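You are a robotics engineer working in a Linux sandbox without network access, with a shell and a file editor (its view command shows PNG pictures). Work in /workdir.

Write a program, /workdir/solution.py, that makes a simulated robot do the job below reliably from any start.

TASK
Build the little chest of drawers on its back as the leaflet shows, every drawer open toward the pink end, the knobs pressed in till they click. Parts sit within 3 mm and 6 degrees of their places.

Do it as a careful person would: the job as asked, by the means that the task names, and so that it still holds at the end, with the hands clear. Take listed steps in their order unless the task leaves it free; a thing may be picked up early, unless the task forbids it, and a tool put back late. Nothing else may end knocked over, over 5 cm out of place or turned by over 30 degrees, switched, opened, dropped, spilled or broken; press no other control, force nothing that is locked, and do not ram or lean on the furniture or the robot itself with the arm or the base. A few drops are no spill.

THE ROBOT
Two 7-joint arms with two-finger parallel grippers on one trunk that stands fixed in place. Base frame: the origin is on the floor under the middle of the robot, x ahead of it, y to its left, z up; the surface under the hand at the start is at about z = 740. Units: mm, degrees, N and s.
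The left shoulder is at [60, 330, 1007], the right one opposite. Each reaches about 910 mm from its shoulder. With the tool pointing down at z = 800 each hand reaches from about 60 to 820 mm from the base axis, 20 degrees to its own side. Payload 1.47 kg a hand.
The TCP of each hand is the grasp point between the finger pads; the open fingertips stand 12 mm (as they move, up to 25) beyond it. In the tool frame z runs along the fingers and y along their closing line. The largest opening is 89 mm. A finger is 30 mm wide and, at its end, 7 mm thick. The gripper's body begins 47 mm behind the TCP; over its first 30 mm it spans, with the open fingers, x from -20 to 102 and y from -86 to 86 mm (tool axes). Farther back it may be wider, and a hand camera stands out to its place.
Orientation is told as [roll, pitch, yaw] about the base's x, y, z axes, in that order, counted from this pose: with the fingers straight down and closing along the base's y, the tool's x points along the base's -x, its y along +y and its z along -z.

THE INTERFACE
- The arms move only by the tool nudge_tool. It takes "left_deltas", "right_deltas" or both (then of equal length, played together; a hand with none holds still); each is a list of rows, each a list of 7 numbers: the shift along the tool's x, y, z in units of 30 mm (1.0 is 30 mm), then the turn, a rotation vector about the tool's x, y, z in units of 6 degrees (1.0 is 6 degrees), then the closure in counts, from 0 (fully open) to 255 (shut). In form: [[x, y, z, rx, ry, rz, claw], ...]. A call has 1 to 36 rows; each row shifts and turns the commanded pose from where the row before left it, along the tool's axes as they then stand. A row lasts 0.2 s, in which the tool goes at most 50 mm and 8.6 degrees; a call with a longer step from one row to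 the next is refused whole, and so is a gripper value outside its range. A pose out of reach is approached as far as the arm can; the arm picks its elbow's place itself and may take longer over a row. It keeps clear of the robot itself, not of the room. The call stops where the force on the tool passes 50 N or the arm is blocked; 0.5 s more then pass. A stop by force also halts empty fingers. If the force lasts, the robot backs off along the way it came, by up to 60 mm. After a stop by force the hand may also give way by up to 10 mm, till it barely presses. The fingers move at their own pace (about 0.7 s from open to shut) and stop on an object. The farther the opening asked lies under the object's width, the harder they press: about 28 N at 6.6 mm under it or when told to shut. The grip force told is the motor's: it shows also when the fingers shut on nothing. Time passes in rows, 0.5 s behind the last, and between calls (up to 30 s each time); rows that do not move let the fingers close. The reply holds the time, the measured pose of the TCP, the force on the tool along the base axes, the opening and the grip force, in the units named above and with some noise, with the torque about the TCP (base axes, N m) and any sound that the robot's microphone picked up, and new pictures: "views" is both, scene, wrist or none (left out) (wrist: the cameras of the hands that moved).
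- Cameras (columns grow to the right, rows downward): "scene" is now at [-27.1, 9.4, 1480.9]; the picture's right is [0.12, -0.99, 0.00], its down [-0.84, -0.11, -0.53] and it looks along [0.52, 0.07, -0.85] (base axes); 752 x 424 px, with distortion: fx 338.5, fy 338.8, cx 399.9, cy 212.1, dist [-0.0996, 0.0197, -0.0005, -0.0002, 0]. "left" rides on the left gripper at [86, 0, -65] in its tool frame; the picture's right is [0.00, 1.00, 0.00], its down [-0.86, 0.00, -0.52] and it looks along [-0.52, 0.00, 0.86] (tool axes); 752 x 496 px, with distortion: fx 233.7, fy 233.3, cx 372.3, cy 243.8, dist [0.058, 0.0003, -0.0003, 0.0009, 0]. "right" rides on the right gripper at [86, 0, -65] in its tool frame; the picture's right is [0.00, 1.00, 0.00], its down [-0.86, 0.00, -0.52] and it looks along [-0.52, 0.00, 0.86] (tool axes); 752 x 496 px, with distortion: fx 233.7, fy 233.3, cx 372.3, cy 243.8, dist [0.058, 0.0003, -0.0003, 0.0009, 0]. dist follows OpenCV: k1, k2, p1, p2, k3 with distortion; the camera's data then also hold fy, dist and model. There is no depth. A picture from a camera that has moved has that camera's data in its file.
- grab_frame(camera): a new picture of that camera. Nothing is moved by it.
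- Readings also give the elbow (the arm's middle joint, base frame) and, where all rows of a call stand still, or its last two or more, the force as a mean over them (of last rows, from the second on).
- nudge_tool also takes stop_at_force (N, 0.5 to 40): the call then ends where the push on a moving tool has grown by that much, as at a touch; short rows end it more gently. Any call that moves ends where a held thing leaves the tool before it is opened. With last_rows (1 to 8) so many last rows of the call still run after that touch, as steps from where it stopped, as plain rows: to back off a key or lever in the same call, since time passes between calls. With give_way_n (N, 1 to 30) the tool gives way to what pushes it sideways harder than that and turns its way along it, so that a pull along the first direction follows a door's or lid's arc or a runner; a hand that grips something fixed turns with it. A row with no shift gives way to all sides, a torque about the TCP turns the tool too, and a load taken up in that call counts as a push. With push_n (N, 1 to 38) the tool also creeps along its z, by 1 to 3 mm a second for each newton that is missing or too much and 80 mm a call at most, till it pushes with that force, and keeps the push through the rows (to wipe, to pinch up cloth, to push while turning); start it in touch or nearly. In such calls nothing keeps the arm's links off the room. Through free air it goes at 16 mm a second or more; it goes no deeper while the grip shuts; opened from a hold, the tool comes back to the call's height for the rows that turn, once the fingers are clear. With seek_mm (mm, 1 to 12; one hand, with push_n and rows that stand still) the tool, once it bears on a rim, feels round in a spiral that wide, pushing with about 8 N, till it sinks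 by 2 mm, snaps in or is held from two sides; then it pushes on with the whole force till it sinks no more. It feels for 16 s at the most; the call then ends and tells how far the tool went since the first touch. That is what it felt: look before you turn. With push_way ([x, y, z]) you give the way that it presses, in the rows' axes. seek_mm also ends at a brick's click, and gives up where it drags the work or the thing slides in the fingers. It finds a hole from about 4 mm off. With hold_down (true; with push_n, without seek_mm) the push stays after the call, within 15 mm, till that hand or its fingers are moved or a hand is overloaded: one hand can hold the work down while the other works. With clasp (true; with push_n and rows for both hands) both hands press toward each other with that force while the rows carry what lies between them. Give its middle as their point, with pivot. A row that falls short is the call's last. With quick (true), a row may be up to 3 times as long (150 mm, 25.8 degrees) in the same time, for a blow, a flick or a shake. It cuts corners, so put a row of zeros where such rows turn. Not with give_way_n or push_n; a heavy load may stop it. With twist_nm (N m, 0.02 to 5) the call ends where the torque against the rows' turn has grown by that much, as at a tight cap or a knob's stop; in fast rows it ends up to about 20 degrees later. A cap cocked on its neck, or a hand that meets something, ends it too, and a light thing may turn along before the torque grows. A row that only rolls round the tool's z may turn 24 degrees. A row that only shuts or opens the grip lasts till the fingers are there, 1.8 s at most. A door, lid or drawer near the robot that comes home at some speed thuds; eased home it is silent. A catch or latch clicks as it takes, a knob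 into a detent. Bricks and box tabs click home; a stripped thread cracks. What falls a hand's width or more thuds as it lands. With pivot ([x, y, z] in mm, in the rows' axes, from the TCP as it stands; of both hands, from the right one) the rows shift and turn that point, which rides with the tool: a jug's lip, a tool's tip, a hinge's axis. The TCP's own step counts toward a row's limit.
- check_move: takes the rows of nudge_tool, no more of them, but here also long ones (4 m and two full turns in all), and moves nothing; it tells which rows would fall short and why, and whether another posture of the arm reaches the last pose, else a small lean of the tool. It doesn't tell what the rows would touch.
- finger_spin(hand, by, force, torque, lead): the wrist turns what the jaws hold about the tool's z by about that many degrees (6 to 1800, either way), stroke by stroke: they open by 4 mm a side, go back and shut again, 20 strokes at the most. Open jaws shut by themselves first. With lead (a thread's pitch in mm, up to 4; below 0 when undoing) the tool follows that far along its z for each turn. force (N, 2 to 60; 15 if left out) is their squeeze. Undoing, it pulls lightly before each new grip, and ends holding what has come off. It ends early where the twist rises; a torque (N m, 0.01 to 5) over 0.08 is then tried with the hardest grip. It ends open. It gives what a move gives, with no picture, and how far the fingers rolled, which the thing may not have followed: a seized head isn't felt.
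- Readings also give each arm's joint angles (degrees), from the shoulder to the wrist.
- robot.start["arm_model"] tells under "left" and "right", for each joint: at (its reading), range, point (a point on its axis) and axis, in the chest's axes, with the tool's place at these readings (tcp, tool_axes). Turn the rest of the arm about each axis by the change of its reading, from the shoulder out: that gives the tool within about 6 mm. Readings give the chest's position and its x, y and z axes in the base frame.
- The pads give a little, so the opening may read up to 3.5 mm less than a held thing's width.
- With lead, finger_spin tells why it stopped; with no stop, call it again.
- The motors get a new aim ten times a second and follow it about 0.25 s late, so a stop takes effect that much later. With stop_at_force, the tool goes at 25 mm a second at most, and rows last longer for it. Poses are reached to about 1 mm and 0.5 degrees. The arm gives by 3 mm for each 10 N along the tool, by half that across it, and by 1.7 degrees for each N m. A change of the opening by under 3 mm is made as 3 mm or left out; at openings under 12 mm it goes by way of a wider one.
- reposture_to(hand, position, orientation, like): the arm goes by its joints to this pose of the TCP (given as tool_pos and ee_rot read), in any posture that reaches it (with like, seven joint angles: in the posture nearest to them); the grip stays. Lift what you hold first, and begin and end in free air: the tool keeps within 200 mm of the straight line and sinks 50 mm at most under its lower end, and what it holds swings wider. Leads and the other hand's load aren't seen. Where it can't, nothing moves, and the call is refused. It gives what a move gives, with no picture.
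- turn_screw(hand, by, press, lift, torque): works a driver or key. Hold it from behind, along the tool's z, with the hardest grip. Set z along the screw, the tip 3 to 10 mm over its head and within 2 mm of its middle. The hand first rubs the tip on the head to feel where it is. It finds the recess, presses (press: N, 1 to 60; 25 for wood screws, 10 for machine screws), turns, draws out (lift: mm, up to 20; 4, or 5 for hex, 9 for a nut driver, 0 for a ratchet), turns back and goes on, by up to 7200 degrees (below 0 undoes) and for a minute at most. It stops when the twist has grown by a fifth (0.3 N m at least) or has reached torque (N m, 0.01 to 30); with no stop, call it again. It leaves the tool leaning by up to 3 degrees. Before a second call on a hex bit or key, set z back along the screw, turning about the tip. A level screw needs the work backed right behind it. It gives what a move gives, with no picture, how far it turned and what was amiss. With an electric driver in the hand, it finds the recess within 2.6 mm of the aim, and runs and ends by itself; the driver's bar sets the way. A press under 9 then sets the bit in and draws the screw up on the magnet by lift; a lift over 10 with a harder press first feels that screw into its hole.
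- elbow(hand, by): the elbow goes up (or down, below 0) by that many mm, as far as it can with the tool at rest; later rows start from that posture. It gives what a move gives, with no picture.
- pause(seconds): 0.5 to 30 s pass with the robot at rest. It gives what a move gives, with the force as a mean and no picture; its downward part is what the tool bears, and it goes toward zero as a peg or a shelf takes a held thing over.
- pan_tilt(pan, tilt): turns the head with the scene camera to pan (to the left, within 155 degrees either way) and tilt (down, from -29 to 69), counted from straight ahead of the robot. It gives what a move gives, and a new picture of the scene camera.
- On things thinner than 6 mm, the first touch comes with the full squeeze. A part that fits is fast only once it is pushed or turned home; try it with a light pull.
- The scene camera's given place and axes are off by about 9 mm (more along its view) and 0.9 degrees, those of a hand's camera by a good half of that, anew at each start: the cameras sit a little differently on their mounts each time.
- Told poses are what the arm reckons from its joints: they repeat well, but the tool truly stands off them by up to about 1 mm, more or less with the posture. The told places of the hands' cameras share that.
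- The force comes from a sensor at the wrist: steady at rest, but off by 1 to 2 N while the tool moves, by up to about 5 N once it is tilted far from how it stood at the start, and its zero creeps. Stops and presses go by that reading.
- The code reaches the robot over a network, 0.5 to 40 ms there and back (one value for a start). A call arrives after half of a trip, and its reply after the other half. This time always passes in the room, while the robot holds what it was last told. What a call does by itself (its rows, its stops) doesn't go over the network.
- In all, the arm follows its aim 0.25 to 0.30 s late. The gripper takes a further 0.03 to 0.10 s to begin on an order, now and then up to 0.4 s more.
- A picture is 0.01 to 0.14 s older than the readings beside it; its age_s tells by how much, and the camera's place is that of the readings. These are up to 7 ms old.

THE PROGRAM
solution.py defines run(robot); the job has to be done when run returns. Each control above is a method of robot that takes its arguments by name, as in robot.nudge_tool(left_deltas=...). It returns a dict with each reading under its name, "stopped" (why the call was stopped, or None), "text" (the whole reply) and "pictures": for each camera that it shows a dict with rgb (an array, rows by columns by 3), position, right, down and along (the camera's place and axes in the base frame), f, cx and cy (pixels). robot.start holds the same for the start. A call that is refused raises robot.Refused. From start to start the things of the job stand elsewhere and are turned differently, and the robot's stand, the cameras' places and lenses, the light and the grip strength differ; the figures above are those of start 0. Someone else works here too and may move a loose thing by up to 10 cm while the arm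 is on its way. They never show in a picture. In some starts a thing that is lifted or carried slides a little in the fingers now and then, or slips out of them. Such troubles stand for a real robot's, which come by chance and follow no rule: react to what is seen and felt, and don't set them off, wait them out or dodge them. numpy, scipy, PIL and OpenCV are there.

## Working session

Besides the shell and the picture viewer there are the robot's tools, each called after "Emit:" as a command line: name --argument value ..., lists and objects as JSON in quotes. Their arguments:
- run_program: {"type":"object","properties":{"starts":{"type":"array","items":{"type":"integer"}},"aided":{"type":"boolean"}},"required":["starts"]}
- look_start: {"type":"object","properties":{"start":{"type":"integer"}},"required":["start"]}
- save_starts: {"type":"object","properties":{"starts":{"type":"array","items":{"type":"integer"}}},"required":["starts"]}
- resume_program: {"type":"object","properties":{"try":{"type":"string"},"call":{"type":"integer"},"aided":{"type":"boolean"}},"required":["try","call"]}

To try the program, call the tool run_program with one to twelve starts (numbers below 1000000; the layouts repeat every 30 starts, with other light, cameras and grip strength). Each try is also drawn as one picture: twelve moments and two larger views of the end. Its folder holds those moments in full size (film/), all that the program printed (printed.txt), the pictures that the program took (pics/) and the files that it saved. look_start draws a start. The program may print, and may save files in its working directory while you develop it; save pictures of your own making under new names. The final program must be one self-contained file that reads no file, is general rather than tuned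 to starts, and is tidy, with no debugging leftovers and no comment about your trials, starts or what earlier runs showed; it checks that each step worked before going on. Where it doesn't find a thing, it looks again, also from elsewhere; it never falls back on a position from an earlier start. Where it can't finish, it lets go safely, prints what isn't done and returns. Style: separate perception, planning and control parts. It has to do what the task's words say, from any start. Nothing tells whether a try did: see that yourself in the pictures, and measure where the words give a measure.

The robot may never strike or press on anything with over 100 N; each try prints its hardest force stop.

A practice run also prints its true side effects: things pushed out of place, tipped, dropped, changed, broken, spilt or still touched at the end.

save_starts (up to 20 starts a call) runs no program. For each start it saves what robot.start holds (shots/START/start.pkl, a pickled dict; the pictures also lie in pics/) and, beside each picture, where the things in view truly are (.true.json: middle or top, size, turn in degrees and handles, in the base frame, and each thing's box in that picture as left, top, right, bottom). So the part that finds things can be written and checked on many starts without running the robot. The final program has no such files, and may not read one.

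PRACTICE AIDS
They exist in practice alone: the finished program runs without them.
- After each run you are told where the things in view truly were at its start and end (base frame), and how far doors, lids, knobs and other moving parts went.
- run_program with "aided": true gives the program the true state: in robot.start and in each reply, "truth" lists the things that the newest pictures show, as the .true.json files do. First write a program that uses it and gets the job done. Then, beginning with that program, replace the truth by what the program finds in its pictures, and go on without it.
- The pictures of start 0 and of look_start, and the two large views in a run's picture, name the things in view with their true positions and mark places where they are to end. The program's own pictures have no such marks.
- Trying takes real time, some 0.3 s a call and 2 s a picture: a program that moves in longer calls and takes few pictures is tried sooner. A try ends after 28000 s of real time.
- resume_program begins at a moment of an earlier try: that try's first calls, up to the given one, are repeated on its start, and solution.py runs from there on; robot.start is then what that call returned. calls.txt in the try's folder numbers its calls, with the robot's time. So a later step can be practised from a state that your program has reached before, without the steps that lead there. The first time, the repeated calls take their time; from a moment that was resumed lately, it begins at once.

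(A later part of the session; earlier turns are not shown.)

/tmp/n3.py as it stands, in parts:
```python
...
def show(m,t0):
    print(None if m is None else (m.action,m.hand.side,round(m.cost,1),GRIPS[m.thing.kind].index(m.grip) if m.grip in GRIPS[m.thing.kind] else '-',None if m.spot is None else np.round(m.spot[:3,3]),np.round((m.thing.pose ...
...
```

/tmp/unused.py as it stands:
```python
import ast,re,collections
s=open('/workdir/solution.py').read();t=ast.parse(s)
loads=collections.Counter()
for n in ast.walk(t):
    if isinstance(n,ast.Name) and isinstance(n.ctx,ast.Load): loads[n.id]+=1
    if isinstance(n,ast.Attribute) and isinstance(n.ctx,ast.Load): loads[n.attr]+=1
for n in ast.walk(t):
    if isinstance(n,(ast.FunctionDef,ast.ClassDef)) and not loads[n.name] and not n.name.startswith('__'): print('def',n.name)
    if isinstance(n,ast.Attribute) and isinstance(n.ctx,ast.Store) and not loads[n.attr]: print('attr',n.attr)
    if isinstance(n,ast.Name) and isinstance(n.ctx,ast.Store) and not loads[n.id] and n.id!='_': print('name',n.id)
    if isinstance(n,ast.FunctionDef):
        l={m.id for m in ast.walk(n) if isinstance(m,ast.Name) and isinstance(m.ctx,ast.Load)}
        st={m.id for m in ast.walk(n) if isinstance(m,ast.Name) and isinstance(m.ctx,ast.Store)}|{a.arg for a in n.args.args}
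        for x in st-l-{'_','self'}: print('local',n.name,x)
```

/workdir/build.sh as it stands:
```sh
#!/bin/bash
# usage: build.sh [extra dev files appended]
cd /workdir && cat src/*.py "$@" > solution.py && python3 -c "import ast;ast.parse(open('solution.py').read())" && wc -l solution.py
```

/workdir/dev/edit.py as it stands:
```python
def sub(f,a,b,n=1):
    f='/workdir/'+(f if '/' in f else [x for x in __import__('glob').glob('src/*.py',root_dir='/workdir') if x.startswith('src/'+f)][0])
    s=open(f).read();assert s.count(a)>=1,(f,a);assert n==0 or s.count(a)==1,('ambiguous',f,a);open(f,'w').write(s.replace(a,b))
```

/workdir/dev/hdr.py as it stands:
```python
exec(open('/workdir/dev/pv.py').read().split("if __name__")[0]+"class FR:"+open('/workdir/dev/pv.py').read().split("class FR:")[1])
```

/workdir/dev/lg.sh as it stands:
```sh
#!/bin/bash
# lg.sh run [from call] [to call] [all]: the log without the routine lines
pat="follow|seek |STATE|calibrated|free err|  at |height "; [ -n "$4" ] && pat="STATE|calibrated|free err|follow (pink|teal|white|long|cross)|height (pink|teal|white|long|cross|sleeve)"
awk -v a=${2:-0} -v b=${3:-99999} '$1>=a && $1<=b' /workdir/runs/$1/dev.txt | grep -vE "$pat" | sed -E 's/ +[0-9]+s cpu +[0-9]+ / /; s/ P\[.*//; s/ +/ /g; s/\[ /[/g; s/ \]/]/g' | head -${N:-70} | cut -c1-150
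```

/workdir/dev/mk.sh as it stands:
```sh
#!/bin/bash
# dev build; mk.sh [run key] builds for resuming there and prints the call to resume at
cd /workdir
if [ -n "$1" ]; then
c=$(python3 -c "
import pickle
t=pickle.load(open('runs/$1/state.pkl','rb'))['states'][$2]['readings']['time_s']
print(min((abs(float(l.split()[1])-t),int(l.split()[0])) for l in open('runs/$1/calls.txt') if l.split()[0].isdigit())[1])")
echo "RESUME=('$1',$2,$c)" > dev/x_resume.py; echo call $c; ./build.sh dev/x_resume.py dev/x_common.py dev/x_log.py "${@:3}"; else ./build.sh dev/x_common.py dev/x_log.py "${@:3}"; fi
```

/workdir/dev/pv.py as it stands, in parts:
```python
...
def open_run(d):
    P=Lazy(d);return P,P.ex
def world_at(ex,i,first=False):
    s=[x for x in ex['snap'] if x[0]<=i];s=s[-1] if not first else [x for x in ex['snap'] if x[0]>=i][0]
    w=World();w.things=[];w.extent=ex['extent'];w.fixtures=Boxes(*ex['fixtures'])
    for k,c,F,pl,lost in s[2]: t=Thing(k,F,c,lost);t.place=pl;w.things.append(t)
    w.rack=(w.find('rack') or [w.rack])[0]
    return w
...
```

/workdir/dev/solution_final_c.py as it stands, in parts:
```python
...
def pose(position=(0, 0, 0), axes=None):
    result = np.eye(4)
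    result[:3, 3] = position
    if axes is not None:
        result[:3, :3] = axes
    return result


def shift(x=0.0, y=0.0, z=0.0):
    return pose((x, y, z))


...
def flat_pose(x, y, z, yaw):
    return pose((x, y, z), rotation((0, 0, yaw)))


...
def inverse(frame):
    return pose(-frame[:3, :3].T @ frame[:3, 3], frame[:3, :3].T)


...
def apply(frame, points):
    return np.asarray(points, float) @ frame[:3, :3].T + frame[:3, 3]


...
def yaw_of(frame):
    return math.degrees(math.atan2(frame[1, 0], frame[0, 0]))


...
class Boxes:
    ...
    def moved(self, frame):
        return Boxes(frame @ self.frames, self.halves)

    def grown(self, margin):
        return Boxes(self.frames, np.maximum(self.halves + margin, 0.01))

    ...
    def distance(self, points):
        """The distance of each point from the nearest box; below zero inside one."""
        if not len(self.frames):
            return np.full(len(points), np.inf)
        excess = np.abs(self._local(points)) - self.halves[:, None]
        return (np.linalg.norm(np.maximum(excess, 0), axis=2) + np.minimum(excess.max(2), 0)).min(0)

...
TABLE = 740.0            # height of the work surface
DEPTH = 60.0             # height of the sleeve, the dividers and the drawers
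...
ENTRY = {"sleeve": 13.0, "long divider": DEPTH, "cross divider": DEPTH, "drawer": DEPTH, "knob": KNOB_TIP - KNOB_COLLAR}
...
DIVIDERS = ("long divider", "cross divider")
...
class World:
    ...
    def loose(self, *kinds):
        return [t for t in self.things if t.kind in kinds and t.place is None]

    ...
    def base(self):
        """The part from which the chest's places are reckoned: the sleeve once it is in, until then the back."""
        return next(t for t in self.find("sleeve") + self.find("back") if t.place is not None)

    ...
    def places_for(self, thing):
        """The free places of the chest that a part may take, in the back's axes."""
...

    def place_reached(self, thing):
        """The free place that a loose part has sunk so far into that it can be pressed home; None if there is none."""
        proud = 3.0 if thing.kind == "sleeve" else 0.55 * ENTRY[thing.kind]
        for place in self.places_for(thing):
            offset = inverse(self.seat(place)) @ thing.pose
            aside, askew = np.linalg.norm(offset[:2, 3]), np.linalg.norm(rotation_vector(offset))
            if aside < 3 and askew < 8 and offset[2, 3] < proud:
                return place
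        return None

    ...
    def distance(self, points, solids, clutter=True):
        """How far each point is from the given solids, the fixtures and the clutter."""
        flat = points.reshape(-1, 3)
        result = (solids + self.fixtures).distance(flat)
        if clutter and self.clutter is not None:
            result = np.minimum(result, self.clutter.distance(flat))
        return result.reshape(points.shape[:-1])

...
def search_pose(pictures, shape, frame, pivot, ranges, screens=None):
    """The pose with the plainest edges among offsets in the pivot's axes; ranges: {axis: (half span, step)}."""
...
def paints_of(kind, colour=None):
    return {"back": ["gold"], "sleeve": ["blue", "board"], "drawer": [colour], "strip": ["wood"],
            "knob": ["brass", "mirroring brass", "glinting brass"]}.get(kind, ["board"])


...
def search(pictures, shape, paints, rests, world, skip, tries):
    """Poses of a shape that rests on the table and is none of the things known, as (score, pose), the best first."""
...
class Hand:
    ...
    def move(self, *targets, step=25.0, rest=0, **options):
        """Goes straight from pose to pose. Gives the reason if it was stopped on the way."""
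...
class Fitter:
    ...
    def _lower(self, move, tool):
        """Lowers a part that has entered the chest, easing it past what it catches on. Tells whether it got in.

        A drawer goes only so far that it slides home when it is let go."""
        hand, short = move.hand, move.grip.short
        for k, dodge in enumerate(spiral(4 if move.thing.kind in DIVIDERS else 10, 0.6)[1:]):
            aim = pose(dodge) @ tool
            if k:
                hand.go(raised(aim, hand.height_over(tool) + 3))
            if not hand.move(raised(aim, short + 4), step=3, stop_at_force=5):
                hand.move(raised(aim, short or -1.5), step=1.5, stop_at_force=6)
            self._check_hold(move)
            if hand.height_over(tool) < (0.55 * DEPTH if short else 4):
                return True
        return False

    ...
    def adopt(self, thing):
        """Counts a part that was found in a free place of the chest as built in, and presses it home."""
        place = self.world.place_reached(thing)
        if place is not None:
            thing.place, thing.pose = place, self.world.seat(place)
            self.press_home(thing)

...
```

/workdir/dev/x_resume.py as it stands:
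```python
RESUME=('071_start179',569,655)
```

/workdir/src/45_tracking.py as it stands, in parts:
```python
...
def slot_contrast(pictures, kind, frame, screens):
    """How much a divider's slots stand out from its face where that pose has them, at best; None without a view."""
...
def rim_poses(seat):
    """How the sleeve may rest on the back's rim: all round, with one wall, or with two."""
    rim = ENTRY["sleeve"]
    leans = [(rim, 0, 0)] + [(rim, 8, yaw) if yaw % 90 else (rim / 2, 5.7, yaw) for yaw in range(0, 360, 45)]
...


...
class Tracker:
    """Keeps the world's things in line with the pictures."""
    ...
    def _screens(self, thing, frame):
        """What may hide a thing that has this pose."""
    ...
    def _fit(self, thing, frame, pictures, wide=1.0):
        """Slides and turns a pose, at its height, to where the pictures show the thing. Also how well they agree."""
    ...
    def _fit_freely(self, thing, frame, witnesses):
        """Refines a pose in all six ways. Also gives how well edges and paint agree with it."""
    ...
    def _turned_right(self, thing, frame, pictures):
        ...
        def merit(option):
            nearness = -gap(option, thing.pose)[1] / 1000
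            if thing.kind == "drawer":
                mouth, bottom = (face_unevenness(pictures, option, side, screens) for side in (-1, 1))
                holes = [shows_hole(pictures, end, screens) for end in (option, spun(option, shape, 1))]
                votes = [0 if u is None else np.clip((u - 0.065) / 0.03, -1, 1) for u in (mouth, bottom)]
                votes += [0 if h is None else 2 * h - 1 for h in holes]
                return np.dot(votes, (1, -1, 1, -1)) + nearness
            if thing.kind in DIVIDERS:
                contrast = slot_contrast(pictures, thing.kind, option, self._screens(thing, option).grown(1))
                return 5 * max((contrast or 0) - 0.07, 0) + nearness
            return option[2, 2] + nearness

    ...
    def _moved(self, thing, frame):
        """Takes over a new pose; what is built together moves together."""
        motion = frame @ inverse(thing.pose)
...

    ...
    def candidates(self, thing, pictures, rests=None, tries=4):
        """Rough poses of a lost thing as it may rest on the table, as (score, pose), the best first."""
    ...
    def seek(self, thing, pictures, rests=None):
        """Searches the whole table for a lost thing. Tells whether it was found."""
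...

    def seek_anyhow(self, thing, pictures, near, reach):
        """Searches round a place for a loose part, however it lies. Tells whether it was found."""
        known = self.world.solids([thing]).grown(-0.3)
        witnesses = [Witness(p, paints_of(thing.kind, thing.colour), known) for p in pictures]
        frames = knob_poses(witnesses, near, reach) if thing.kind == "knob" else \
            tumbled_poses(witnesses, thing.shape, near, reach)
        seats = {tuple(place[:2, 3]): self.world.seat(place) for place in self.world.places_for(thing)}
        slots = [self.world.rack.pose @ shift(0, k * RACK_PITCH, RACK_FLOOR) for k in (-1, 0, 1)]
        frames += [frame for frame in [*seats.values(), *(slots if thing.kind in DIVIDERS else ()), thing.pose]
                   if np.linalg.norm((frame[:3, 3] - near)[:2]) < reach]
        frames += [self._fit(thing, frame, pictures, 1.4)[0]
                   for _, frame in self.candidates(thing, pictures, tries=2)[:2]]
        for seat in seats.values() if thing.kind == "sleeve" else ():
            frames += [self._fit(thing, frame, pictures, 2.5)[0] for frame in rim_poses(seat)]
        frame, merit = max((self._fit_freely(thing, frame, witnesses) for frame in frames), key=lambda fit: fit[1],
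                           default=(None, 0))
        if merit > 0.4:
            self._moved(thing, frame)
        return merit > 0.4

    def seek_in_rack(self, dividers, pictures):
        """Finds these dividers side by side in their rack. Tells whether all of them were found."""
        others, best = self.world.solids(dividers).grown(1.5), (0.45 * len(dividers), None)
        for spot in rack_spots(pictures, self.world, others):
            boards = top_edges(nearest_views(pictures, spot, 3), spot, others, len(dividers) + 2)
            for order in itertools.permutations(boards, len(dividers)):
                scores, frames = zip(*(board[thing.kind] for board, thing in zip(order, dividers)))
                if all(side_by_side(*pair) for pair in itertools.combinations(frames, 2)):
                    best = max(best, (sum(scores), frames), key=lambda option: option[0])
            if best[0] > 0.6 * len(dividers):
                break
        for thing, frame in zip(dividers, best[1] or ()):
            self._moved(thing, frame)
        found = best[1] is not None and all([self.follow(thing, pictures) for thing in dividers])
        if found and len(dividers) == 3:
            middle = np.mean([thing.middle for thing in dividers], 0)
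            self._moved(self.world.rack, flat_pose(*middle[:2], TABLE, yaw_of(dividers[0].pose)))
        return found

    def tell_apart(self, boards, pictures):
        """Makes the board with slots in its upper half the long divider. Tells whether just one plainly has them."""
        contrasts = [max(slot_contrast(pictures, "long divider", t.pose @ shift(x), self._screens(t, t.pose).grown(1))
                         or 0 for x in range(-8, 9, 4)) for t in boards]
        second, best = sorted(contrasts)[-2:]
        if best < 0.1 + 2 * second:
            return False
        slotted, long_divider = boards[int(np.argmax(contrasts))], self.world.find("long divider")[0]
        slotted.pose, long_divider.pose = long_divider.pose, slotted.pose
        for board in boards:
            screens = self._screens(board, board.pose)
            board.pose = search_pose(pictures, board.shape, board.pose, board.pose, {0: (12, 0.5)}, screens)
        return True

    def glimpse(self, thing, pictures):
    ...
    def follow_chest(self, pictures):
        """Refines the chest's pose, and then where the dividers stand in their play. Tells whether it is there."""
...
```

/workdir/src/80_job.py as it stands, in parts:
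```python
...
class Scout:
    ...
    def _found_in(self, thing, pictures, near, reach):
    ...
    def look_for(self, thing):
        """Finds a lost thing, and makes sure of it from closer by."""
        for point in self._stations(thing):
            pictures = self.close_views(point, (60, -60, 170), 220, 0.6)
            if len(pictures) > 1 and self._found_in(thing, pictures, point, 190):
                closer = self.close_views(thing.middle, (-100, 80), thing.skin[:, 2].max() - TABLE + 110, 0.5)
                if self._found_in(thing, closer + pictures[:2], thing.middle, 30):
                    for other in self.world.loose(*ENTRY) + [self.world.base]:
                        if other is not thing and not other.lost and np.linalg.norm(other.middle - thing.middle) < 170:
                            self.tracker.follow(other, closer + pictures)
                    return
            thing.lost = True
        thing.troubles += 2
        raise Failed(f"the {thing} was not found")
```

View /workdir/v/a.png

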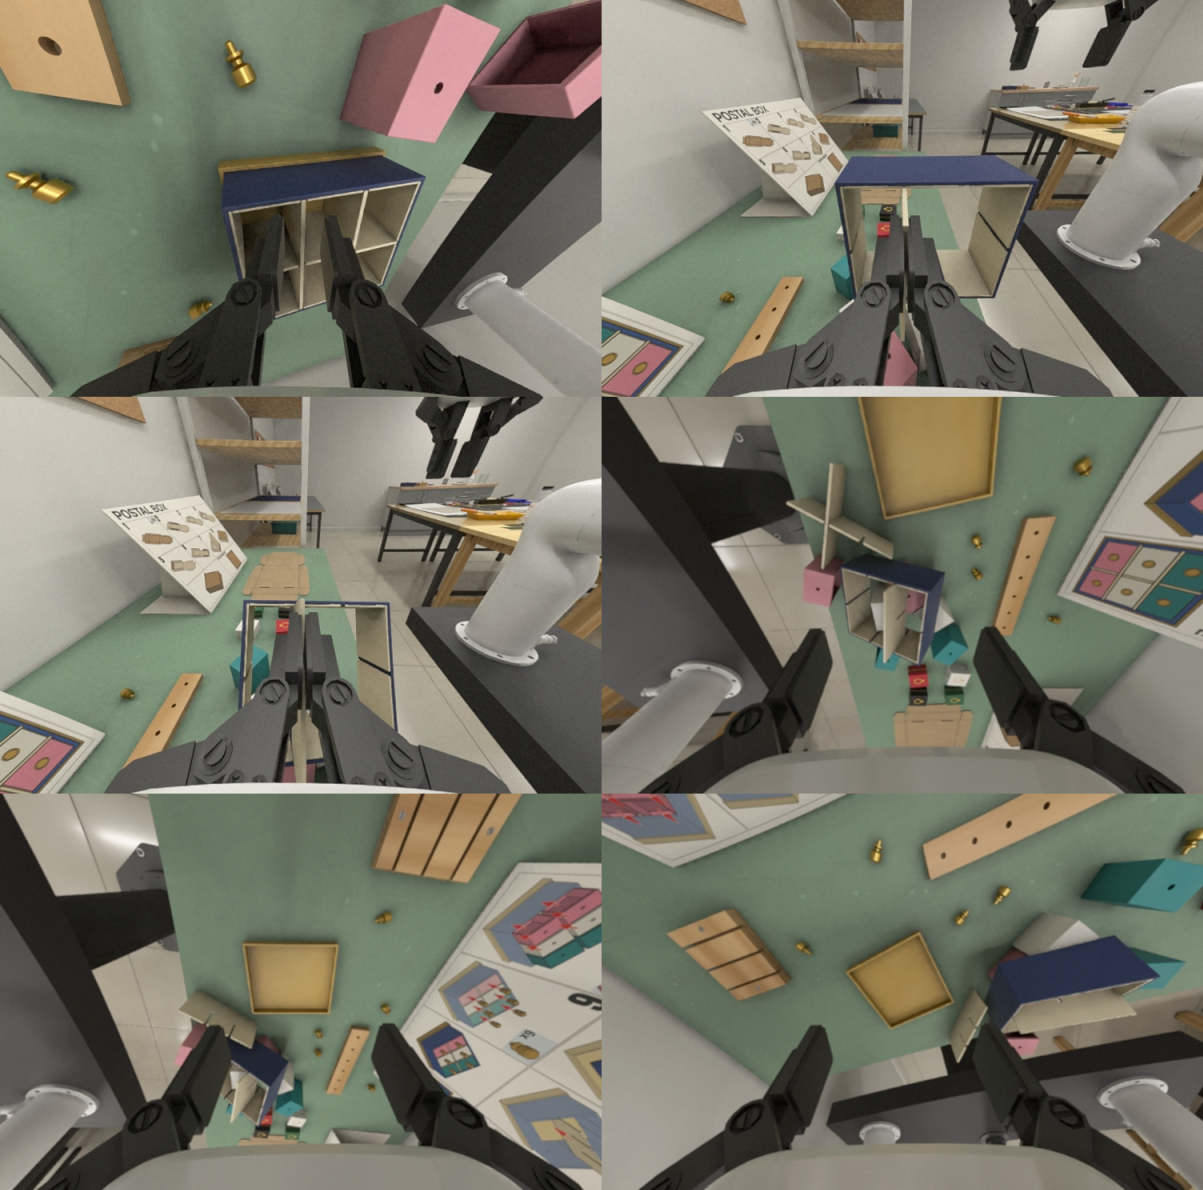

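```bash
cd /workdir && python3 - <<'E'
exec(open('/workdir/dev/edit.py').read())
sub('25','''    def place_reached(self, thing):
        """The free place that a loose part has sunk so far into that it can be pressed home; None if there is none."""
        proud = 3.0 if thing.kind == "sleeve" else 0.55 * ENTRY[thing.kind]
        for place in self.places_for(thing):
            offset = inverse(self.seat(place)) @ thing.pose
''','''    def place_reached(self, thing, frame):
        """The free place that a part with this pose is so far in that it can be pressed home; None if there is none."""
        proud = {"sleeve": 3.0, "cross divider": 0.4 * DEPTH}.get(thing.kind, 0.55 * ENTRY[thing.kind])
        for place in self.places_for(thing):
            offset = inverse(self.seat(place)) @ frame
''')
sub('85','self.world.place_reached(thing)','self.world.place_reached(thing, thing.pose)')
sub('45','''            if thing.kind in DIVIDERS:
                contrast = slot_contrast''','''            if thing.kind == "cross divider" and self.world.place_reached(thing, option) is not None:
                return 100 + nearness     # the other way up it would not go so deep
            if thing.kind in DIVIDERS:
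                contrast = slot_contrast''')
sub('45','''        frames += [frame for frame in [*seats.values(), *(slots if thing.kind in DIVIDERS else ()), thing.pose]
                   if np.linalg.norm((frame[:3, 3] - near)[:2]) < reach]
        frames += [self._fit(thing, frame, pictures, 1.4)[0]
                   for _, frame in self.candidates(thing, pictures, tries=2)[:2]]
        for seat in seats.values() if thing.kind == "sleeve" else ():
            frames += [self._fit(thing, frame, pictures, 2.5)[0] for frame in rim_poses(seat)]
        frame, merit = max((self._fit_freely(thing, frame, witnesses) for frame in frames), key=lambda fit: fit[1],
                           default=(None, 0))
        if merit > 0.4:
            self._moved(thing, frame)
        return merit > 0.4
''','''        frames += filter(nearby, [*seats.values(), *(slots if thing.kind in DIVIDERS else ()), thing.pose])
        resting = [frame for _, frame in self.candidates(thing, pictures, tries=2) if nearby(frame)]
        frames += [self._fit(thing, frame, pictures, 1.4)[0] for frame in resting[:2]]
        for seat in seats.values() if thing.kind == "sleeve" else ():
            frames += [self._fit(thing, frame, pictures, 2.5)[0] for frame in rim_poses(seat)]
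        fits = [self._fit_freely(thing, frame, witnesses) for frame in frames]
        fits = [(frame, merit + 0.12 * (self.world.place_reached(thing, frame) is not None)) for frame, merit in fits
                if merit > 0.4 and nearby(frame) and not self._is_another(thing, frame)]
        if fits:
            self._moved(thing, max(fits, key=lambda fit: fit[1])[0])
        return bool(fits)
''')
sub('45','''    def seek_anyhow(self, thing, pictures, near, reach):
        """Searches round a place for a loose part, however it lies. Tells whether it was found."""
''','''    def _is_another(self, thing, frame):
        """Whether a like part is already known to be where this pose would have the thing."""
        middle, paints = apply(frame, thing.shape.middle), paints_of(thing.kind, thing.colour)
        return any(np.linalg.norm(t.middle - middle) < 0.2 * np.linalg.norm(t.shape.half) for t in self.world.things
                   if t is not thing and not t.lost and t.kind in ENTRY and paints_of(t.kind, t.colour) == paints)

    def seek_anyhow(self, thing, pictures, near, reach):
        """Searches round a place for a loose part, however it lies. Tells whether it was found.

        In doubt it is taken to have dropped into its seat, which a touch will then show."""
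        def nearby(frame):
            return np.linalg.norm((apply(frame, thing.shape.middle) - near)[:2]) < reach + 30

''')
sub('45','''        contrasts = [max(slot_contrast(pictures, "long divider", t.pose @ shift(x), self._screens(t, t.pose).grown(1))
''','''        self._find_ends(boards, pictures)
        contrasts = [max(slot_contrast(pictures, "long divider", t.pose @ shift(x), self._screens(t, t.pose).grown(1))
''')
sub('45','''        for board in boards:
            screens = self._screens(board, board.pose)
            board.pose = search_pose(pictures, board.shape, board.pose, board.pose, {0: (12, 0.5)}, screens)
        return True
''','''        self._find_ends(boards, pictures)
        self._place_rack(boards)
        return True
''')
sub('45','''    def tell_apart(self, boards, pictures):''','''    def _find_ends(self, boards, pictures):
        """Slides each standing board along itself to where pictures of its face show it."""
        for board in boards:
            screens = self._screens(board, board.pose)
            board.pose = search_pose(pictures, board.shape, board.pose, board.pose, {0: (45, 0.5)}, screens)

    def tell_apart(self, boards, pictures):''')
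sub('45','''            middle = np.mean([thing.middle for thing in dividers], 0)
            self._moved(self.world.rack, flat_pose(*middle[:2], TABLE, yaw_of(dividers[0].pose)))
        return found
''','''            self._place_rack(dividers)
        return found

    def _place_rack(self, boards):
        middle = np.mean([board.middle for board in boards], 0)
        self._moved(self.world.rack, flat_pose(*middle[:2], TABLE, yaw_of(boards[0].pose)))
''')
sub('80','''            if len(pictures) > 1 and self._found_in(thing, pictures, point, 190):''','''            if len(pictures) > 1 and (self._found_in(thing, pictures, point, 190)
                                      or thing.place is None and self.tracker.seek(thing, pictures)):''')
sub('85','(0.55 * DEPTH if short else 4)','(0.55 if short else 0.3) * ENTRY[move.thing.kind]')
E
cat > dev/r3.py <<'E'
exec(open('/workdir/dev/hdr.py').read())
rng=np.random.default_rng(1)
for d in sorted(glob.glob('runs/07[56]_*')):
    if not os.path.exists(d+'/log.pkl'): continue
    P,ex=open_run(d);txt=open(d+'/dev.txt').read()
    ids=[int(x) for x in re.findall(r'VIEW \S+ \[\((\d+)',txt)+re.findall(r'p(\d+) +APART',txt)]
    for i in ids:
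      p=P[i];E=[];ok=0
      for k in range(12):
        w=world_at(ex,i);t=Tracker(w);B=w.loose(*DIVIDERS);F=sorted([b.pose for b in B],key=lambda f:f[0,3]);x0=F[0][0,3];y0=round(F[0][1,3]/50)*50
        for b,j in zip(B,rng.permutation(3)): b.pose=shift(0,y0-F[j][1,3]+rng.uniform(-38,38))@F[j]
        r=t.tell_apart(B,[p]);ok+=r and abs(B[0].middle[0]-x0)<3;E.append(max(abs(b.middle[1]-y0) for b in B))
      print(d[5:],i,ok,np.round(np.sort(E)[[0,6,-2,-1]],1))
E
python3 dev/r3.py; grep -c "anyhow.*P\[" runs/*/dev.txt | grep -v ":0" | tr '\n' ' '
```

```text
075_start144 15 12 [0.2 0.4 0.5 0.6]
075_start144 16 12 [0.3 0.8 0.8 0.9]
075_start144 17 12 [0.1 0.2 0.4 0.4]
075_start144 18 12 [0.1 0.3 0.3 0.3]
075_start146 15 12 [0.1 0.5 0.5 0.5]
075_start146 16 12 [0.2 0.5 0.6 0.6]
075_start146 17 12 [0.4 0.7 0.8 0.9]
075_start146 18 10 [ 0.6  1.1 14.7 14.9]
075_start148 15 12 [0.  0.2 0.3 0.4]
075_start148 16 12 [0.2 0.7 0.8 0.8]
075_start148 17 12 [0.7 0.9 1.  1. ]
075_start148 18 12 [1.2 1.4 1.7 1.7]
075_start149 15 12 [0.8 1.1 1.1 1.2]
075_start149 16 12 [0.7 0.9 1.1 1.1]
075_start149 17 12 [0.6 0.8 0.8 0.8]
075_start149 18 12 [0.6 1.  1.1 1.1]
075_start159 16 12 [0.2 0.3 0.4 0.4]
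075_start159 17 12 [0.9 1.2 1.3 1.3]
075_start159 18 12 [0.2 0.4 0.5 0.6]
075_start159 19 12 [0.3 0.6 0.6 0.7]
075_start160 15 12 [0.5 0.6 0.7 0.7]
075_start160 16 12 [0.4 0.7 0.8 0.9]
075_start160 17 12 [0.2 0.3 0.5 0.5]
075_start160 18 12 [0.4 0.5 0.6 0.6]
075_start176 15 12 [0.  0.3 0.4 0.4]
075_start176 16 12 [0.3 0.5 0.6 0.6]
075_start176 17 12 [0.1 0.4 0.5 0.5]
075_start176 18 12 [0.1 0.3 0.4 0.4]
076_start149 28 12 [0.7 1.1 1.1 1.1]
076_start159 30 12 [0.3 0.6 0.6 0.7]
076_start160 28 12 [0.2 0.6 0.6 0.6]
076_start189 23 12 [0.2 0.4 0.7 0.7]
runs/017_start4/dev.txt:16 runs/018_start4/dev.txt:14 runs/020_start4/dev.txt:2 runs/021_start4/dev.txt:2 runs/023_start4/dev.txt:8 runs/024_start4/dev.txt:2 runs/025_start4/dev.txt:4 runs/026_start6/dev.txt:20 runs/026_start7/dev.txt:12 runs/026_start8/dev.txt:14 runs/027_start6/dev.txt:14 runs/029_start8/dev.txt:14 runs/031_start8/dev.txt:6 runs/032_start0/dev.txt:30 runs/032_start1/dev.txt:75 runs/032_start2/dev.txt:28 runs/037_start3/dev.txt:16 runs/037_start4/dev.txt:2 runs/037_start5/dev.txt:2 runs/037_start6/dev.txt:22 runs/039_start10/dev.txt:24 runs/039_start12/dev.txt:2 runs/039_start7/dev.txt:22 runs/039_start8/dev.txt:22 runs/039_start9/dev.txt:16 runs/040_start10/dev.txt:2 runs/040_start14/dev.txt:12 runs/040_start19/dev.txt:2 runs/040_start7/dev.txt:4 runs/040_start8/dev.txt:2 runs/041_start13/dev.txt:4 runs/041_start14/dev.txt:4 runs/041_start18/dev.txt:1 runs/042_start20/dev.txt:2 runs/042_start21/dev.txt:8 runs/042_start22/dev.txt:2 runs/042_start23/dev.txt:2 runs/042_start24/dev.txt:8 runs/042_start26/dev.txt:9 runs/043_start21/dev.txt:10 runs/044_start24/dev.txt:4 runs/045_start20/dev.txt:2 runs/045_start27/dev.txt:4 runs/045_start28/dev.txt:4 runs/046_start29/dev.txt:2 runs/051_start133/dev.txt:8 runs/052_start130/dev.txt:4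 runs/052_start131/dev.txt:2 runs/052_start132/dev.txt:2 runs/052_start133/dev.txt:4 runs/052_start134/dev.txt:16 runs/054_start104/dev.txt:14 runs/054_start111/dev.txt:2 runs/054_start133/dev.txt:4 runs/054_start134/dev.txt:4 runs/054_start97/dev.txt:2 runs/056_start1004/dev.txt:4 runs/056_start1009/dev.txt:6 runs/056_start1011/dev.txt:3 runs/056_start114/dev.txt:18 runs/063_start164/dev.txt:2 runs/068_start174/dev.txt:4 runs/069_start174/dev.txt:4 runs/071_start179/dev.txt:10 runs/072_start179/dev.txt:8 runs/073_start179/dev.txt:6 runs/076_start149/dev.txt:1 runs/076_start160/dev.txt:1 runs/076_start189/dev.txt:43 
```

```bash
cd /workdir && python3 - <<'E'
exec(open('/workdir/dev/edit.py').read())
sub('45','for x in range(-8, 9, 4))','for x in range(-16, 17, 4))')
E
python3 dev/r3.py | awk '$3!=12'; cat > dev/r4.py <<'E'
# replays logged seek_anyhow calls
exec(open('/workdir/dev/hdr.py').read())
num=lambda s:np.array([float(x) for x in s.replace(',',' ').split()])
for run in sys.argv[1:]:
    d='runs/'+run
    try: P,ex=open_run(d)
    except Exception as e: print(run,'ERR',e);continue
    for l in open(d+'/dev.txt'):
        m=re.search(r'p(\d+) +anyhow (.*?) (True|False) \[(.*?)\] up\[(.*?)\] (?:terr \[(.*?)\] \S+)? *P\[(.*?)\] near\[(.*?)\]',l)
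        if not m: continue
        i,name,ok,mid,up,te,ids,near=m.groups();i=int(i);mid=num(mid);ids=num(ids).astype(int);near=num(near)
        ks=[k for k,s in enumerate(ex['snap']) if s[0]==i and s[1]=='anyhow']
        if not ks: continue
        w=world_at(dict(ex,snap=ex['snap'][:ks[0]+1]),i)
        j=min((j for j,t in enumerate(w.things) if str(t)==name),key=lambda j:np.linalg.norm(w.things[j].middle-mid));t=w.things[j]
        if ks[0]: t.pose=ex['snap'][ks[0]-1][2][j][2]
        second=list(ids)!=sorted(ids);t.lost=not second
        try: pics=[P[x] for x in ids]
        except Exception: continue
        t0=time.time();r=Tracker(w).seek_anyhow(t,pics,near,30 if second else 190)
        true=mid-num(te) if te else mid*np.nan
        same=(str(r)==ok) and (not r or np.linalg.norm(t.middle-mid)<2.5 and t.pose[2,:3]@num(up)>.98)
        print('SAME' if same else 'DIFF',run,i,name,'2nd' if second else '1st','old',ok,'%.0f'%np.linalg.norm(mid-true),'new',r,'%.0f'%np.linalg.norm(t.middle-true),t.middle.round(),t.pose[2,:3],'seat' if r and w.place_reached(t,t.pose) is not None else '',flush=True)
E
R=$(grep -c "anyhow.*P\[" runs/*/dev.txt | grep -v ":0" | cut -d/ -f2 | awk '$0>="041"' | grep -v 076_start189)
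python3 dev/r4.py 076_start189 $(echo "$R" | awk 'NR%3==0') > /tmp/r4a.txt 2>&1 &
python3 dev/r4.py $(echo "$R" | awk 'NR%3!=0') > /tmp/r4b.txt 2>&1 &
sleep 500; grep 076_start189 /tmp/r4a.txt | cut -c1-140
```

```text
SAME 076_start189 51 cross divider 1st old True 1 new True 1 [576.  90. 773.] [ 0.   -0.01  1.  ] seat
DIFF 076_start189 53 cross divider 2nd old True 680 new True 1 [576.  91. 773.] [ 0.   -0.01  1.  ] seat
SAME 076_start189 57 cross divider 1st old False 680 new False 680 [ 488. -583.  742.] [-0. -1. -0.] 
SAME 076_start189 63 cross divider 1st old False 680 new False 680 [ 488. -583.  742.] [-0. -1. -0.] 
SAME 076_start189 66 cross divider 1st old False 680 new False 680 [ 488. -583.  742.] [-0. -1. -0.] 
DIFF 076_start189 68 cross divider 1st old True 5 new True 15 [704. 300. 789.] [-0.01 -0.29  0.96] 
DIFF 076_start189 70 cross divider 2nd old True 3 new True 14 [712. 286. 776.] [-0.    0.05  1.  ] 
DIFF 076_start189 156 cross divider 1st old True 46 new False 250 [711. 293. 776.] [-0.    0.02  1.  ] 
DIFF 076_start189 158 cross divider 2nd old True 668 new True 43 [574.  86. 774.] [-0. -0.  1.] seat
SAME 076_start189 162 cross divider 1st old False 668 new False 668 [ 488. -586.  742.] [-0.  1. -0.] 
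SAME 076_start189 168 cross divider 1st old False 668 new False 668 [ 488. -586.  742.] [-0.  1. -0.] 
SAME 076_start189 171 cross divider 1st old False 668 new False 668 [ 488. -586.  742.] [-0.  1. -0.] 
SAME 076_start189 173 cross divider 1st old False 668 new False 668 [ 488. -586.  742.] [-0.  1. -0.] 
SAME 076_start189 175 cross divider 1st old True 258 new True 258 [810. 183. 808.] [-0.99 -0.03 -0.16] 
DIFF 076_start189 177 cross divider 2nd old True 684 new False 258 [810. 183. 808.] [-0.99 -0.03 -0.16] 
SAME 076_start189 181 cross divider 1st old False 684 new False 684 [ 658. -593.  739.] [0.05 1.   0.01] 
SAME 076_start189 187 cross divider 1st old False 684 new False 684 [ 658. -593.  739.] [0.05 1.   0.01] 
SAME 076_start189 190 cross divider 1st old False 684 new False 684 [ 658. -593.  739.] [0.05 1.   0.01] 
SAME 076_start189 192 cross divider 1st old False 684 new False 684 [ 658. -593.  739.] [0.05 1.   0.01] 
SAME 076_start189 194 cross divider 1st old False 684 new False 684 [ 658. -593.  739.] [0.05 1.   0.01] 
SAME 076_start189 197 cross divider 1st old True 1 new True 1 [573.  86. 774.] [ 0. -0.  1.] seat
DIFF 076_start189 199 cross divider 2nd old True 11 new True 1 [573.  86. 774.] [ 0.   -0.01  1.  ] seat
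DIFF 076_start189 204 cross divider 1st old True 16 new True 4 [576.  90. 773.] [-0. -0.  1.] 
DIFF 076_start189 206 cross divider 2nd old True 675 new False 16 [562.  81. 778.] [-0.    0.53  0.85] 
SAME 076_start189 210 cross divider 1st old False 675 new False 675 [ 659. -583.  741.] [-0.  1. -0.] 
SAME 076_start189 216 cross divider 1st old False 675 new False 675 [ 659. -583.  741.] [-0.  1. -0.] 
SAME 076_start189 219 cross divider 1st old False 675 new False 675 [ 659. -583.  741.] [-0.  1. -0.] 
SAME 076_start189 221 cross divider 1st old False 675 new False 675 [ 659. -583.  741.] [-0.  1. -0.] 
SAME 076_start189 223 cross divider 1st old True 256 new True 256 [811. 180. 811.] [ 1.    0.03 -0.03] 
DIFF 076_start189 225 cross divider 2nd old True 685 new False 256 [811. 180. 811.] [ 1.    0.03 -0.03] 
SAME 076_start189 229 cross divider 1st old False 685 new False 685 [ 659. -594.  742.] [-0.  1. -0.] 
SAME 076_start189 235 cross divider 1st old False 685 new False 685 [ 659. -594.  742.] [-0.  1. -0.] 
SAME 076_start189 238 cross divider 1st old False 685 new False 685 [ 659. -594.  742.] [-0.  1. -0.] 
SAME 076_start189 240 cross divider 1st old False 685 new False 685 [ 659. -594.  742.] [-0.  1. -0.] 
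SAME 076_start189 242 cross divider 1st old False 685 new False 685 [ 659. -594.  742.] [-0.  1. -0.] 
SAME 076_start189 245 cross divider 1st old True 34 new True 34 [587.  89. 805.] [-0.01  1.    0.01] 
DIFF 076_start189 247 cross divider 2nd old True 28 new True 8 [569.  89. 774.] [-0.    0.23 -0.97] 
DIFF 076_start189 251 cross divider 1st old True 1 new True 1 [577.  86. 774.] [-0.    0.01  1.  ] seat
DIFF 076_start189 253 cross divider 2nd old True 11 new True 1 [576.  86. 774.] [-0.  0.  1.] seat
DIFF 076_start189 258 cross divider 1st old True 15 new False 9 [566.  84. 776.] [ 0.    0.37 -0.93] 
DIFF 076_start189 260 cross divider 2nd old True 10 new True 6 [576.  90. 774.] [-0.01 -0.09 -1.  ] 
SAME 076_start189 271 cross divider 1st old True 2 new True 2 [417.  11. 770.] [-0. -0. -1.] 
SAME 076_start189 273 cross divider 2nd old True 1 new True 1 [416.  11. 770.] [ 0.  0. -1.] 
```

```bash
cd /workdir && sleep 400; pgrep -f dev/r4 | wc -l; cat /tmp/r4a.txt /tmp/r4b.txt | grep -v 076_start189 | cut -c1-4 | sort | uniq -c;  cat /tmp/r4a.txt /tmp/r4b.txt | grep -v 076_start189 | grep -v ^SAME | cut -c1-140
```

```text
0
      3 DIFF
    183 SAME
DIFF 042_start26 103 knob 2nd old True 2 new True 113 [ 544. -245.  747.] [ 1. -0.  0.] 
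DIFF 042_start26 106 knob 1st old True 116 new False 422 [561. 128. 747.] [1. 0. 0.] 
DIFF 042_start26 111 knob 1st old True 15 new False 368 [567. 108. 747.] [1. 0. 0.] 
```

```bash
cd /workdir && grep "anyhow\|FAILED" runs/042_start26/dev.txt | sed -E 's/ +[0-9]+s cpu +[0-9]+ / /; s/ +/ /g' | cut -c1-260
```

```text
 222 p60 FAILED the pink drawer is not where it was
 235 p63 anyhow pink drawer True [309.93 -25.24 769.8 ] up[ 0. -0. 1.] terr [-1.07 -1.24 -0.2 ] -0.3 P[61, 62, 63] near[356. -2. 770.] [0.75, 0.22, 0.21, 0.19, 0.25, 0.01, 0.75, 0.51]
 242 p65 anyhow pink drawer True [309.93 -25.08 769.8 ] up[-0. -0. 1.] terr [-1.07 -1.08 -0.2 ] 0.1 P[64, 65, 61, 62] near[310. -25. 770.] [0.75, 0.24, 0.23, 0.22, 0.19, 0.74, 0.73, 0.46]
 407 p97 anyhow knob False [577.56 95.92 747. ] up[1. 0. 0.] terr [-59.44 76.92 0. ] 124.0 P[95, 96, 97] near[578. 96. 747.] [0.12, 0.21, -0.43, 0.25, -0.35, 0.36, -1.0, -1.0, -1.0, -1.0, -1.0, -1.0, 0.0, 0.33]
 422 p101 anyhow knob True [ 543.42 -244.74 747. ] up[1. 0. 0.] terr [-106.58 40.26 0. ] 101.0 P[99, 100, 101] near[ 513. -242. 747.] [0.65, 0.51, 0.67, 0.47, -0.24, -0.16, -0.82, 0.15, 0.65, 0.67]
 429 p103 anyhow knob True [ 648.42 -285.52 747. ] up[1. 0. 0.] terr [-1.58 -0.52 0. ] 1.0 P[102, 103, 99, 100] near[ 543. -245. 747.] [0.7, 0.5, 0.7, 0.77, 0.7]
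 440 p106 anyhow knob True [ 543.72 -239.18 747. ] up[1. 0. 0.] terr [-106.28 45.82 0. ] 110.0 P[104, 105, 106] near[561. 128. 747.] [0.09, 0.21, -0.33, 0.35, -0.13, -0.03, -0.08, -0.15, -1.0, -1.0, -1.0, -1.0, -1.0, -1.0, 0.0, 0.72, 0.51]
 449 p108 anyhow knob True [ 544.32 -244.58 747. ] up[1. 0. 0.] terr [-105.68 40.42 0. ] 102.0 P[107, 108, 104, 105] near[ 544. -239. 747.] [0.74, 0.51, -0.33, -0.3, 0.74, 0.74, 0.52]
 459 p111 anyhow knob True [ 713. -242.28 747. ] up[1. 0. 0.] terr [ -4. -14.28 0. ] 168.0 P[109, 110, 111] near[567. 108. 747.] [0.1, 0.24, -0.46, 0.26, -0.34, 0.36, -1.0, -1.0, -1.0, -1.0, -1.0, -1.0, 0.02, 0.53, 0.28]
 468 p113 anyhow knob True [ 716.32 -227.86 747. ] up[1. 0. 0.] terr [-0.68 0.14 0. ] 0.0 P[112, 113, 109, 110] near[ 713. -242. 747.] [0.56, 0.45, 0.31, 0.56, 0.45]
```

```bash
cd /workdir && python3 - <<'E'
exec(open('/workdir/dev/edit.py').read())
sub('45','''        middle, paints = apply(frame, thing.shape.middle), paints_of(thing.kind, thing.colour)
        return any(np.linalg.norm(t.middle - middle) < 0.2 * np.linalg.norm(t.shape.half) for t in self.world.things
                   if t is not thing and not t.lost and t.kind in ENTRY and paints_of(t.kind, t.colour) == paints)
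''','''        core, paints = apply(frame, thing.shape.core), paints_of(thing.kind, thing.colour)
        return any(np.median(t.shape.hull.moved(t.pose).distance(core)) < 0.12 * np.linalg.norm(t.shape.half)
                   for t in self.world.things if t is not thing and not t.lost and paints_of(t.kind, t.colour) == paints)
''')
sub('80','''                return True
        return self.tracker.seek_anyhow''','''                return True
        if not self.world.base.lost and np.linalg.norm(self.world.base.middle - near) < 170:
            self.tracker.follow_chest(pictures)
        return self.tracker.seek_anyhow''')
sub('80','for other in self.world.loose(*ENTRY) + [self.world.base]:','for other in self.world.loose(*ENTRY):')
E
awk 'length>120' src/*.py; grep STATE runs/076_start189/dev.txt | head -12 | tr -s ' '
```

```text
                   for t in self.world.things if t is not thing and not t.lost and paints_of(t.kind, t.colour) == paints)
 42 72s cpu 27 p15 STATE 42
 75 152s cpu 36 p23 STATE 75
 113 209s cpu 40 p34 STATE 113
 171 290s cpu 48 p48 STATE 171
 191 332s cpu 60 p53 STATE 191
 198 357s cpu 68 p54 STATE 198
 248 468s cpu 97 p70 STATE 248
 523 887s cpu 154 p151 STATE 523
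 541 914s cpu 155 p153 STATE 541
 558 950s cpu 167 p158 STATE 558
 565 978s cpu 177 p159 STATE 565
 623 1106s cpu 208 p177 STATE 623
```

```bash
cd /workdir && python3 - <<'E'
exec(open('/workdir/dev/edit.py').read())
sub('45','''        return any(np.median(t.shape.hull.moved(t.pose).distance(core)) < 0.12 * np.linalg.norm(t.shape.half)
                   for t in self.world.things if t is not thing and not t.lost and paints_of(t.kind, t.colour) == paints)
''','''        alike = [t for t in self.world.things if t is not thing and paints_of(t.kind, t.colour) == paints]
        return any(np.median(t.shape.hull.moved(t.pose).distance(core)) < 0.12 * np.linalg.norm(t.shape.half)
                   for t in alike if not t.lost)
''')
sub('80','''        if not self.world.base.lost and np.linalg.norm(self.world.base.middle - near) < 170:''','''        if self.world.base.kind == "sleeve" and np.linalg.norm(self.world.base.middle - near) < 170:''')
sub('80','for other in self.world.loose(*ENTRY):','for other in self.world.loose(*ENTRY) + [self.world.base]:')
E
awk 'length>120' src/*.py; dev/mk.sh 076_start189 171
```

```text
call 171
3309 solution.py
```

Emit:
resume_program --try "076_start189" --call 171 --aided true

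```text
start 189: the program ran to its end; ended at 1177 s after 509 calls; force stops 0; side effects: none; picture: runs/077_start189/film.png
truly, at the start (base frame, mm): gold chest back middle [552.0, 86.0, 748.0], turned -81.0 degrees; blue chest sleeve middle [499.0, 334.0, 770.0], turned 31.0 degrees; two-slot divider middle [639.0, 300.0, 776.0], turned -90.0 degrees; one-slot divider middle [676.0, 300.0, 776.0], turned -90.0 degrees; one-slot divider middle [712.0, 300.0, 776.0], turned -90.0 degrees; pink little drawer middle [390.0, -68.0, 770.0], turned 67.0 degrees; pink little drawer middle [517.0, -40.0, 770.0], turned -92.0 degrees; white little drawer middle [462.0, -130.0, 770.0], turned -71.0 degrees; white little drawer middle [543.0, -129.0, 770.0], turned -51.0 degrees; teal little drawer middle [469.0, -231.0, 770.0], turned -108.0 degrees; teal little drawer middle [582.0, -220.0, 770.0], turned 57.0 degrees; drawer knob middle [655.0, 200.0, 747.0], turned -154.0 degrees; drawer knob middle [625.0, -88.0, 747.0], turned 130.0 degrees; drawer knob middle [617.0, -36.0, 747.0], turned -58.0 degrees; drawer knob middle [784.0, -193.0, 747.0], turned 157.0 degrees; drawer knob middle [600.0, -282.0, 747.0], turned 155.0 degrees
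truly, at the end (base frame, mm): gold chest back middle [558.0, 87.0, 748.0], turned -81.0 degrees; blue chest sleeve middle [558.0, 88.0, 773.0], turned 99.0 degrees; two-slot divider middle [558.0, 88.0, 773.0], turned -171.0 degrees; one-slot divider middle [579.0, 91.0, 773.0], turned -81.0 degrees; one-slot divider middle [537.0, 85.0, 773.0], turned -81.0 degrees; pink little drawer middle [606.0, 65.0, 773.0], turned 99.0 degrees; pink little drawer middle [595.0, 123.0, 773.0], turned 99.0 degrees; white little drawer middle [563.0, 58.0, 773.0], turned 99.0 degrees; white little drawer middle [554.0, 118.0, 773.0], turned 99.0 degrees; teal little drawer middle [512.0, 110.0, 773.0], turned 98.0 degrees; teal little drawer middle [520.0, 54.0, 773.0], turned 99.0 degrees; drawer knob middle [512.0, 110.0, 808.0], turned 178.0 degrees; drawer knob middle [520.0, 54.0, 808.0], turned 127.0 degrees; drawer knob middle [595.0, 123.0, 808.0], turned -81.0 degrees; drawer knob middle [554.0, 118.0, 808.0], turned 164.0 degrees; drawer knob middle [606.0, 65.0, 808.0], turned -69.0 degrees
The chest is built.
```

```bash
cd /workdir && N=12 dev/lg.sh 077_start189 171 215; grep -B1 "023_right" /tmp/r1?.txt | cut -c1-160; ./build.sh; python3 /tmp/unused.py; awk 'length>120' solution.py; md5sum solution.py
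```

```text
 186 p3 anyhow cross divider True [576.15 90.28 773.85] up[0. 0.01 1.] terr [1.15 0.28 0.85] -0.4
 193 p5 anyhow cross divider True [575.98 90.32 773.58] up[-0. 0.01 1.] terr [0.98 0.32 0.58] -0.5
 195 p5 shut 0.0 g22.7
 198 p5 press 12 {'rows': 12} d[1.5 -0.4 -0.4] F[-3.1 1.4 11.2]
 199 p5 press 2 {'rows': 6} d[-1.4 -0.2 0.1] F[0.4 -0.8 2.4]
 200 p5 PLAN build in cross divider [713.13 300.11 775.97] left g1 c0.0 place [0. 21.5] 0
 208 p7 shut 3.1 g24.4
/tmp/r1b.txt-066_start167 29s [('l', array([0., 0.]), True), ('c', array([0., 0.]), True), ('c', array([0., 0.]), True)]
/tmp/r1b.txt:    ['023_right', '014_left', '017_left'] [(array([ 535., -738.]), 0.07, 0.04), (array([ 437., -480.]), -0.02, 0.0), (array([ 587., -656.]), 0.0, 0
3138 solution.py
def run
782e4accd9e14d834685ec5c7ccc6826  solution.py
```

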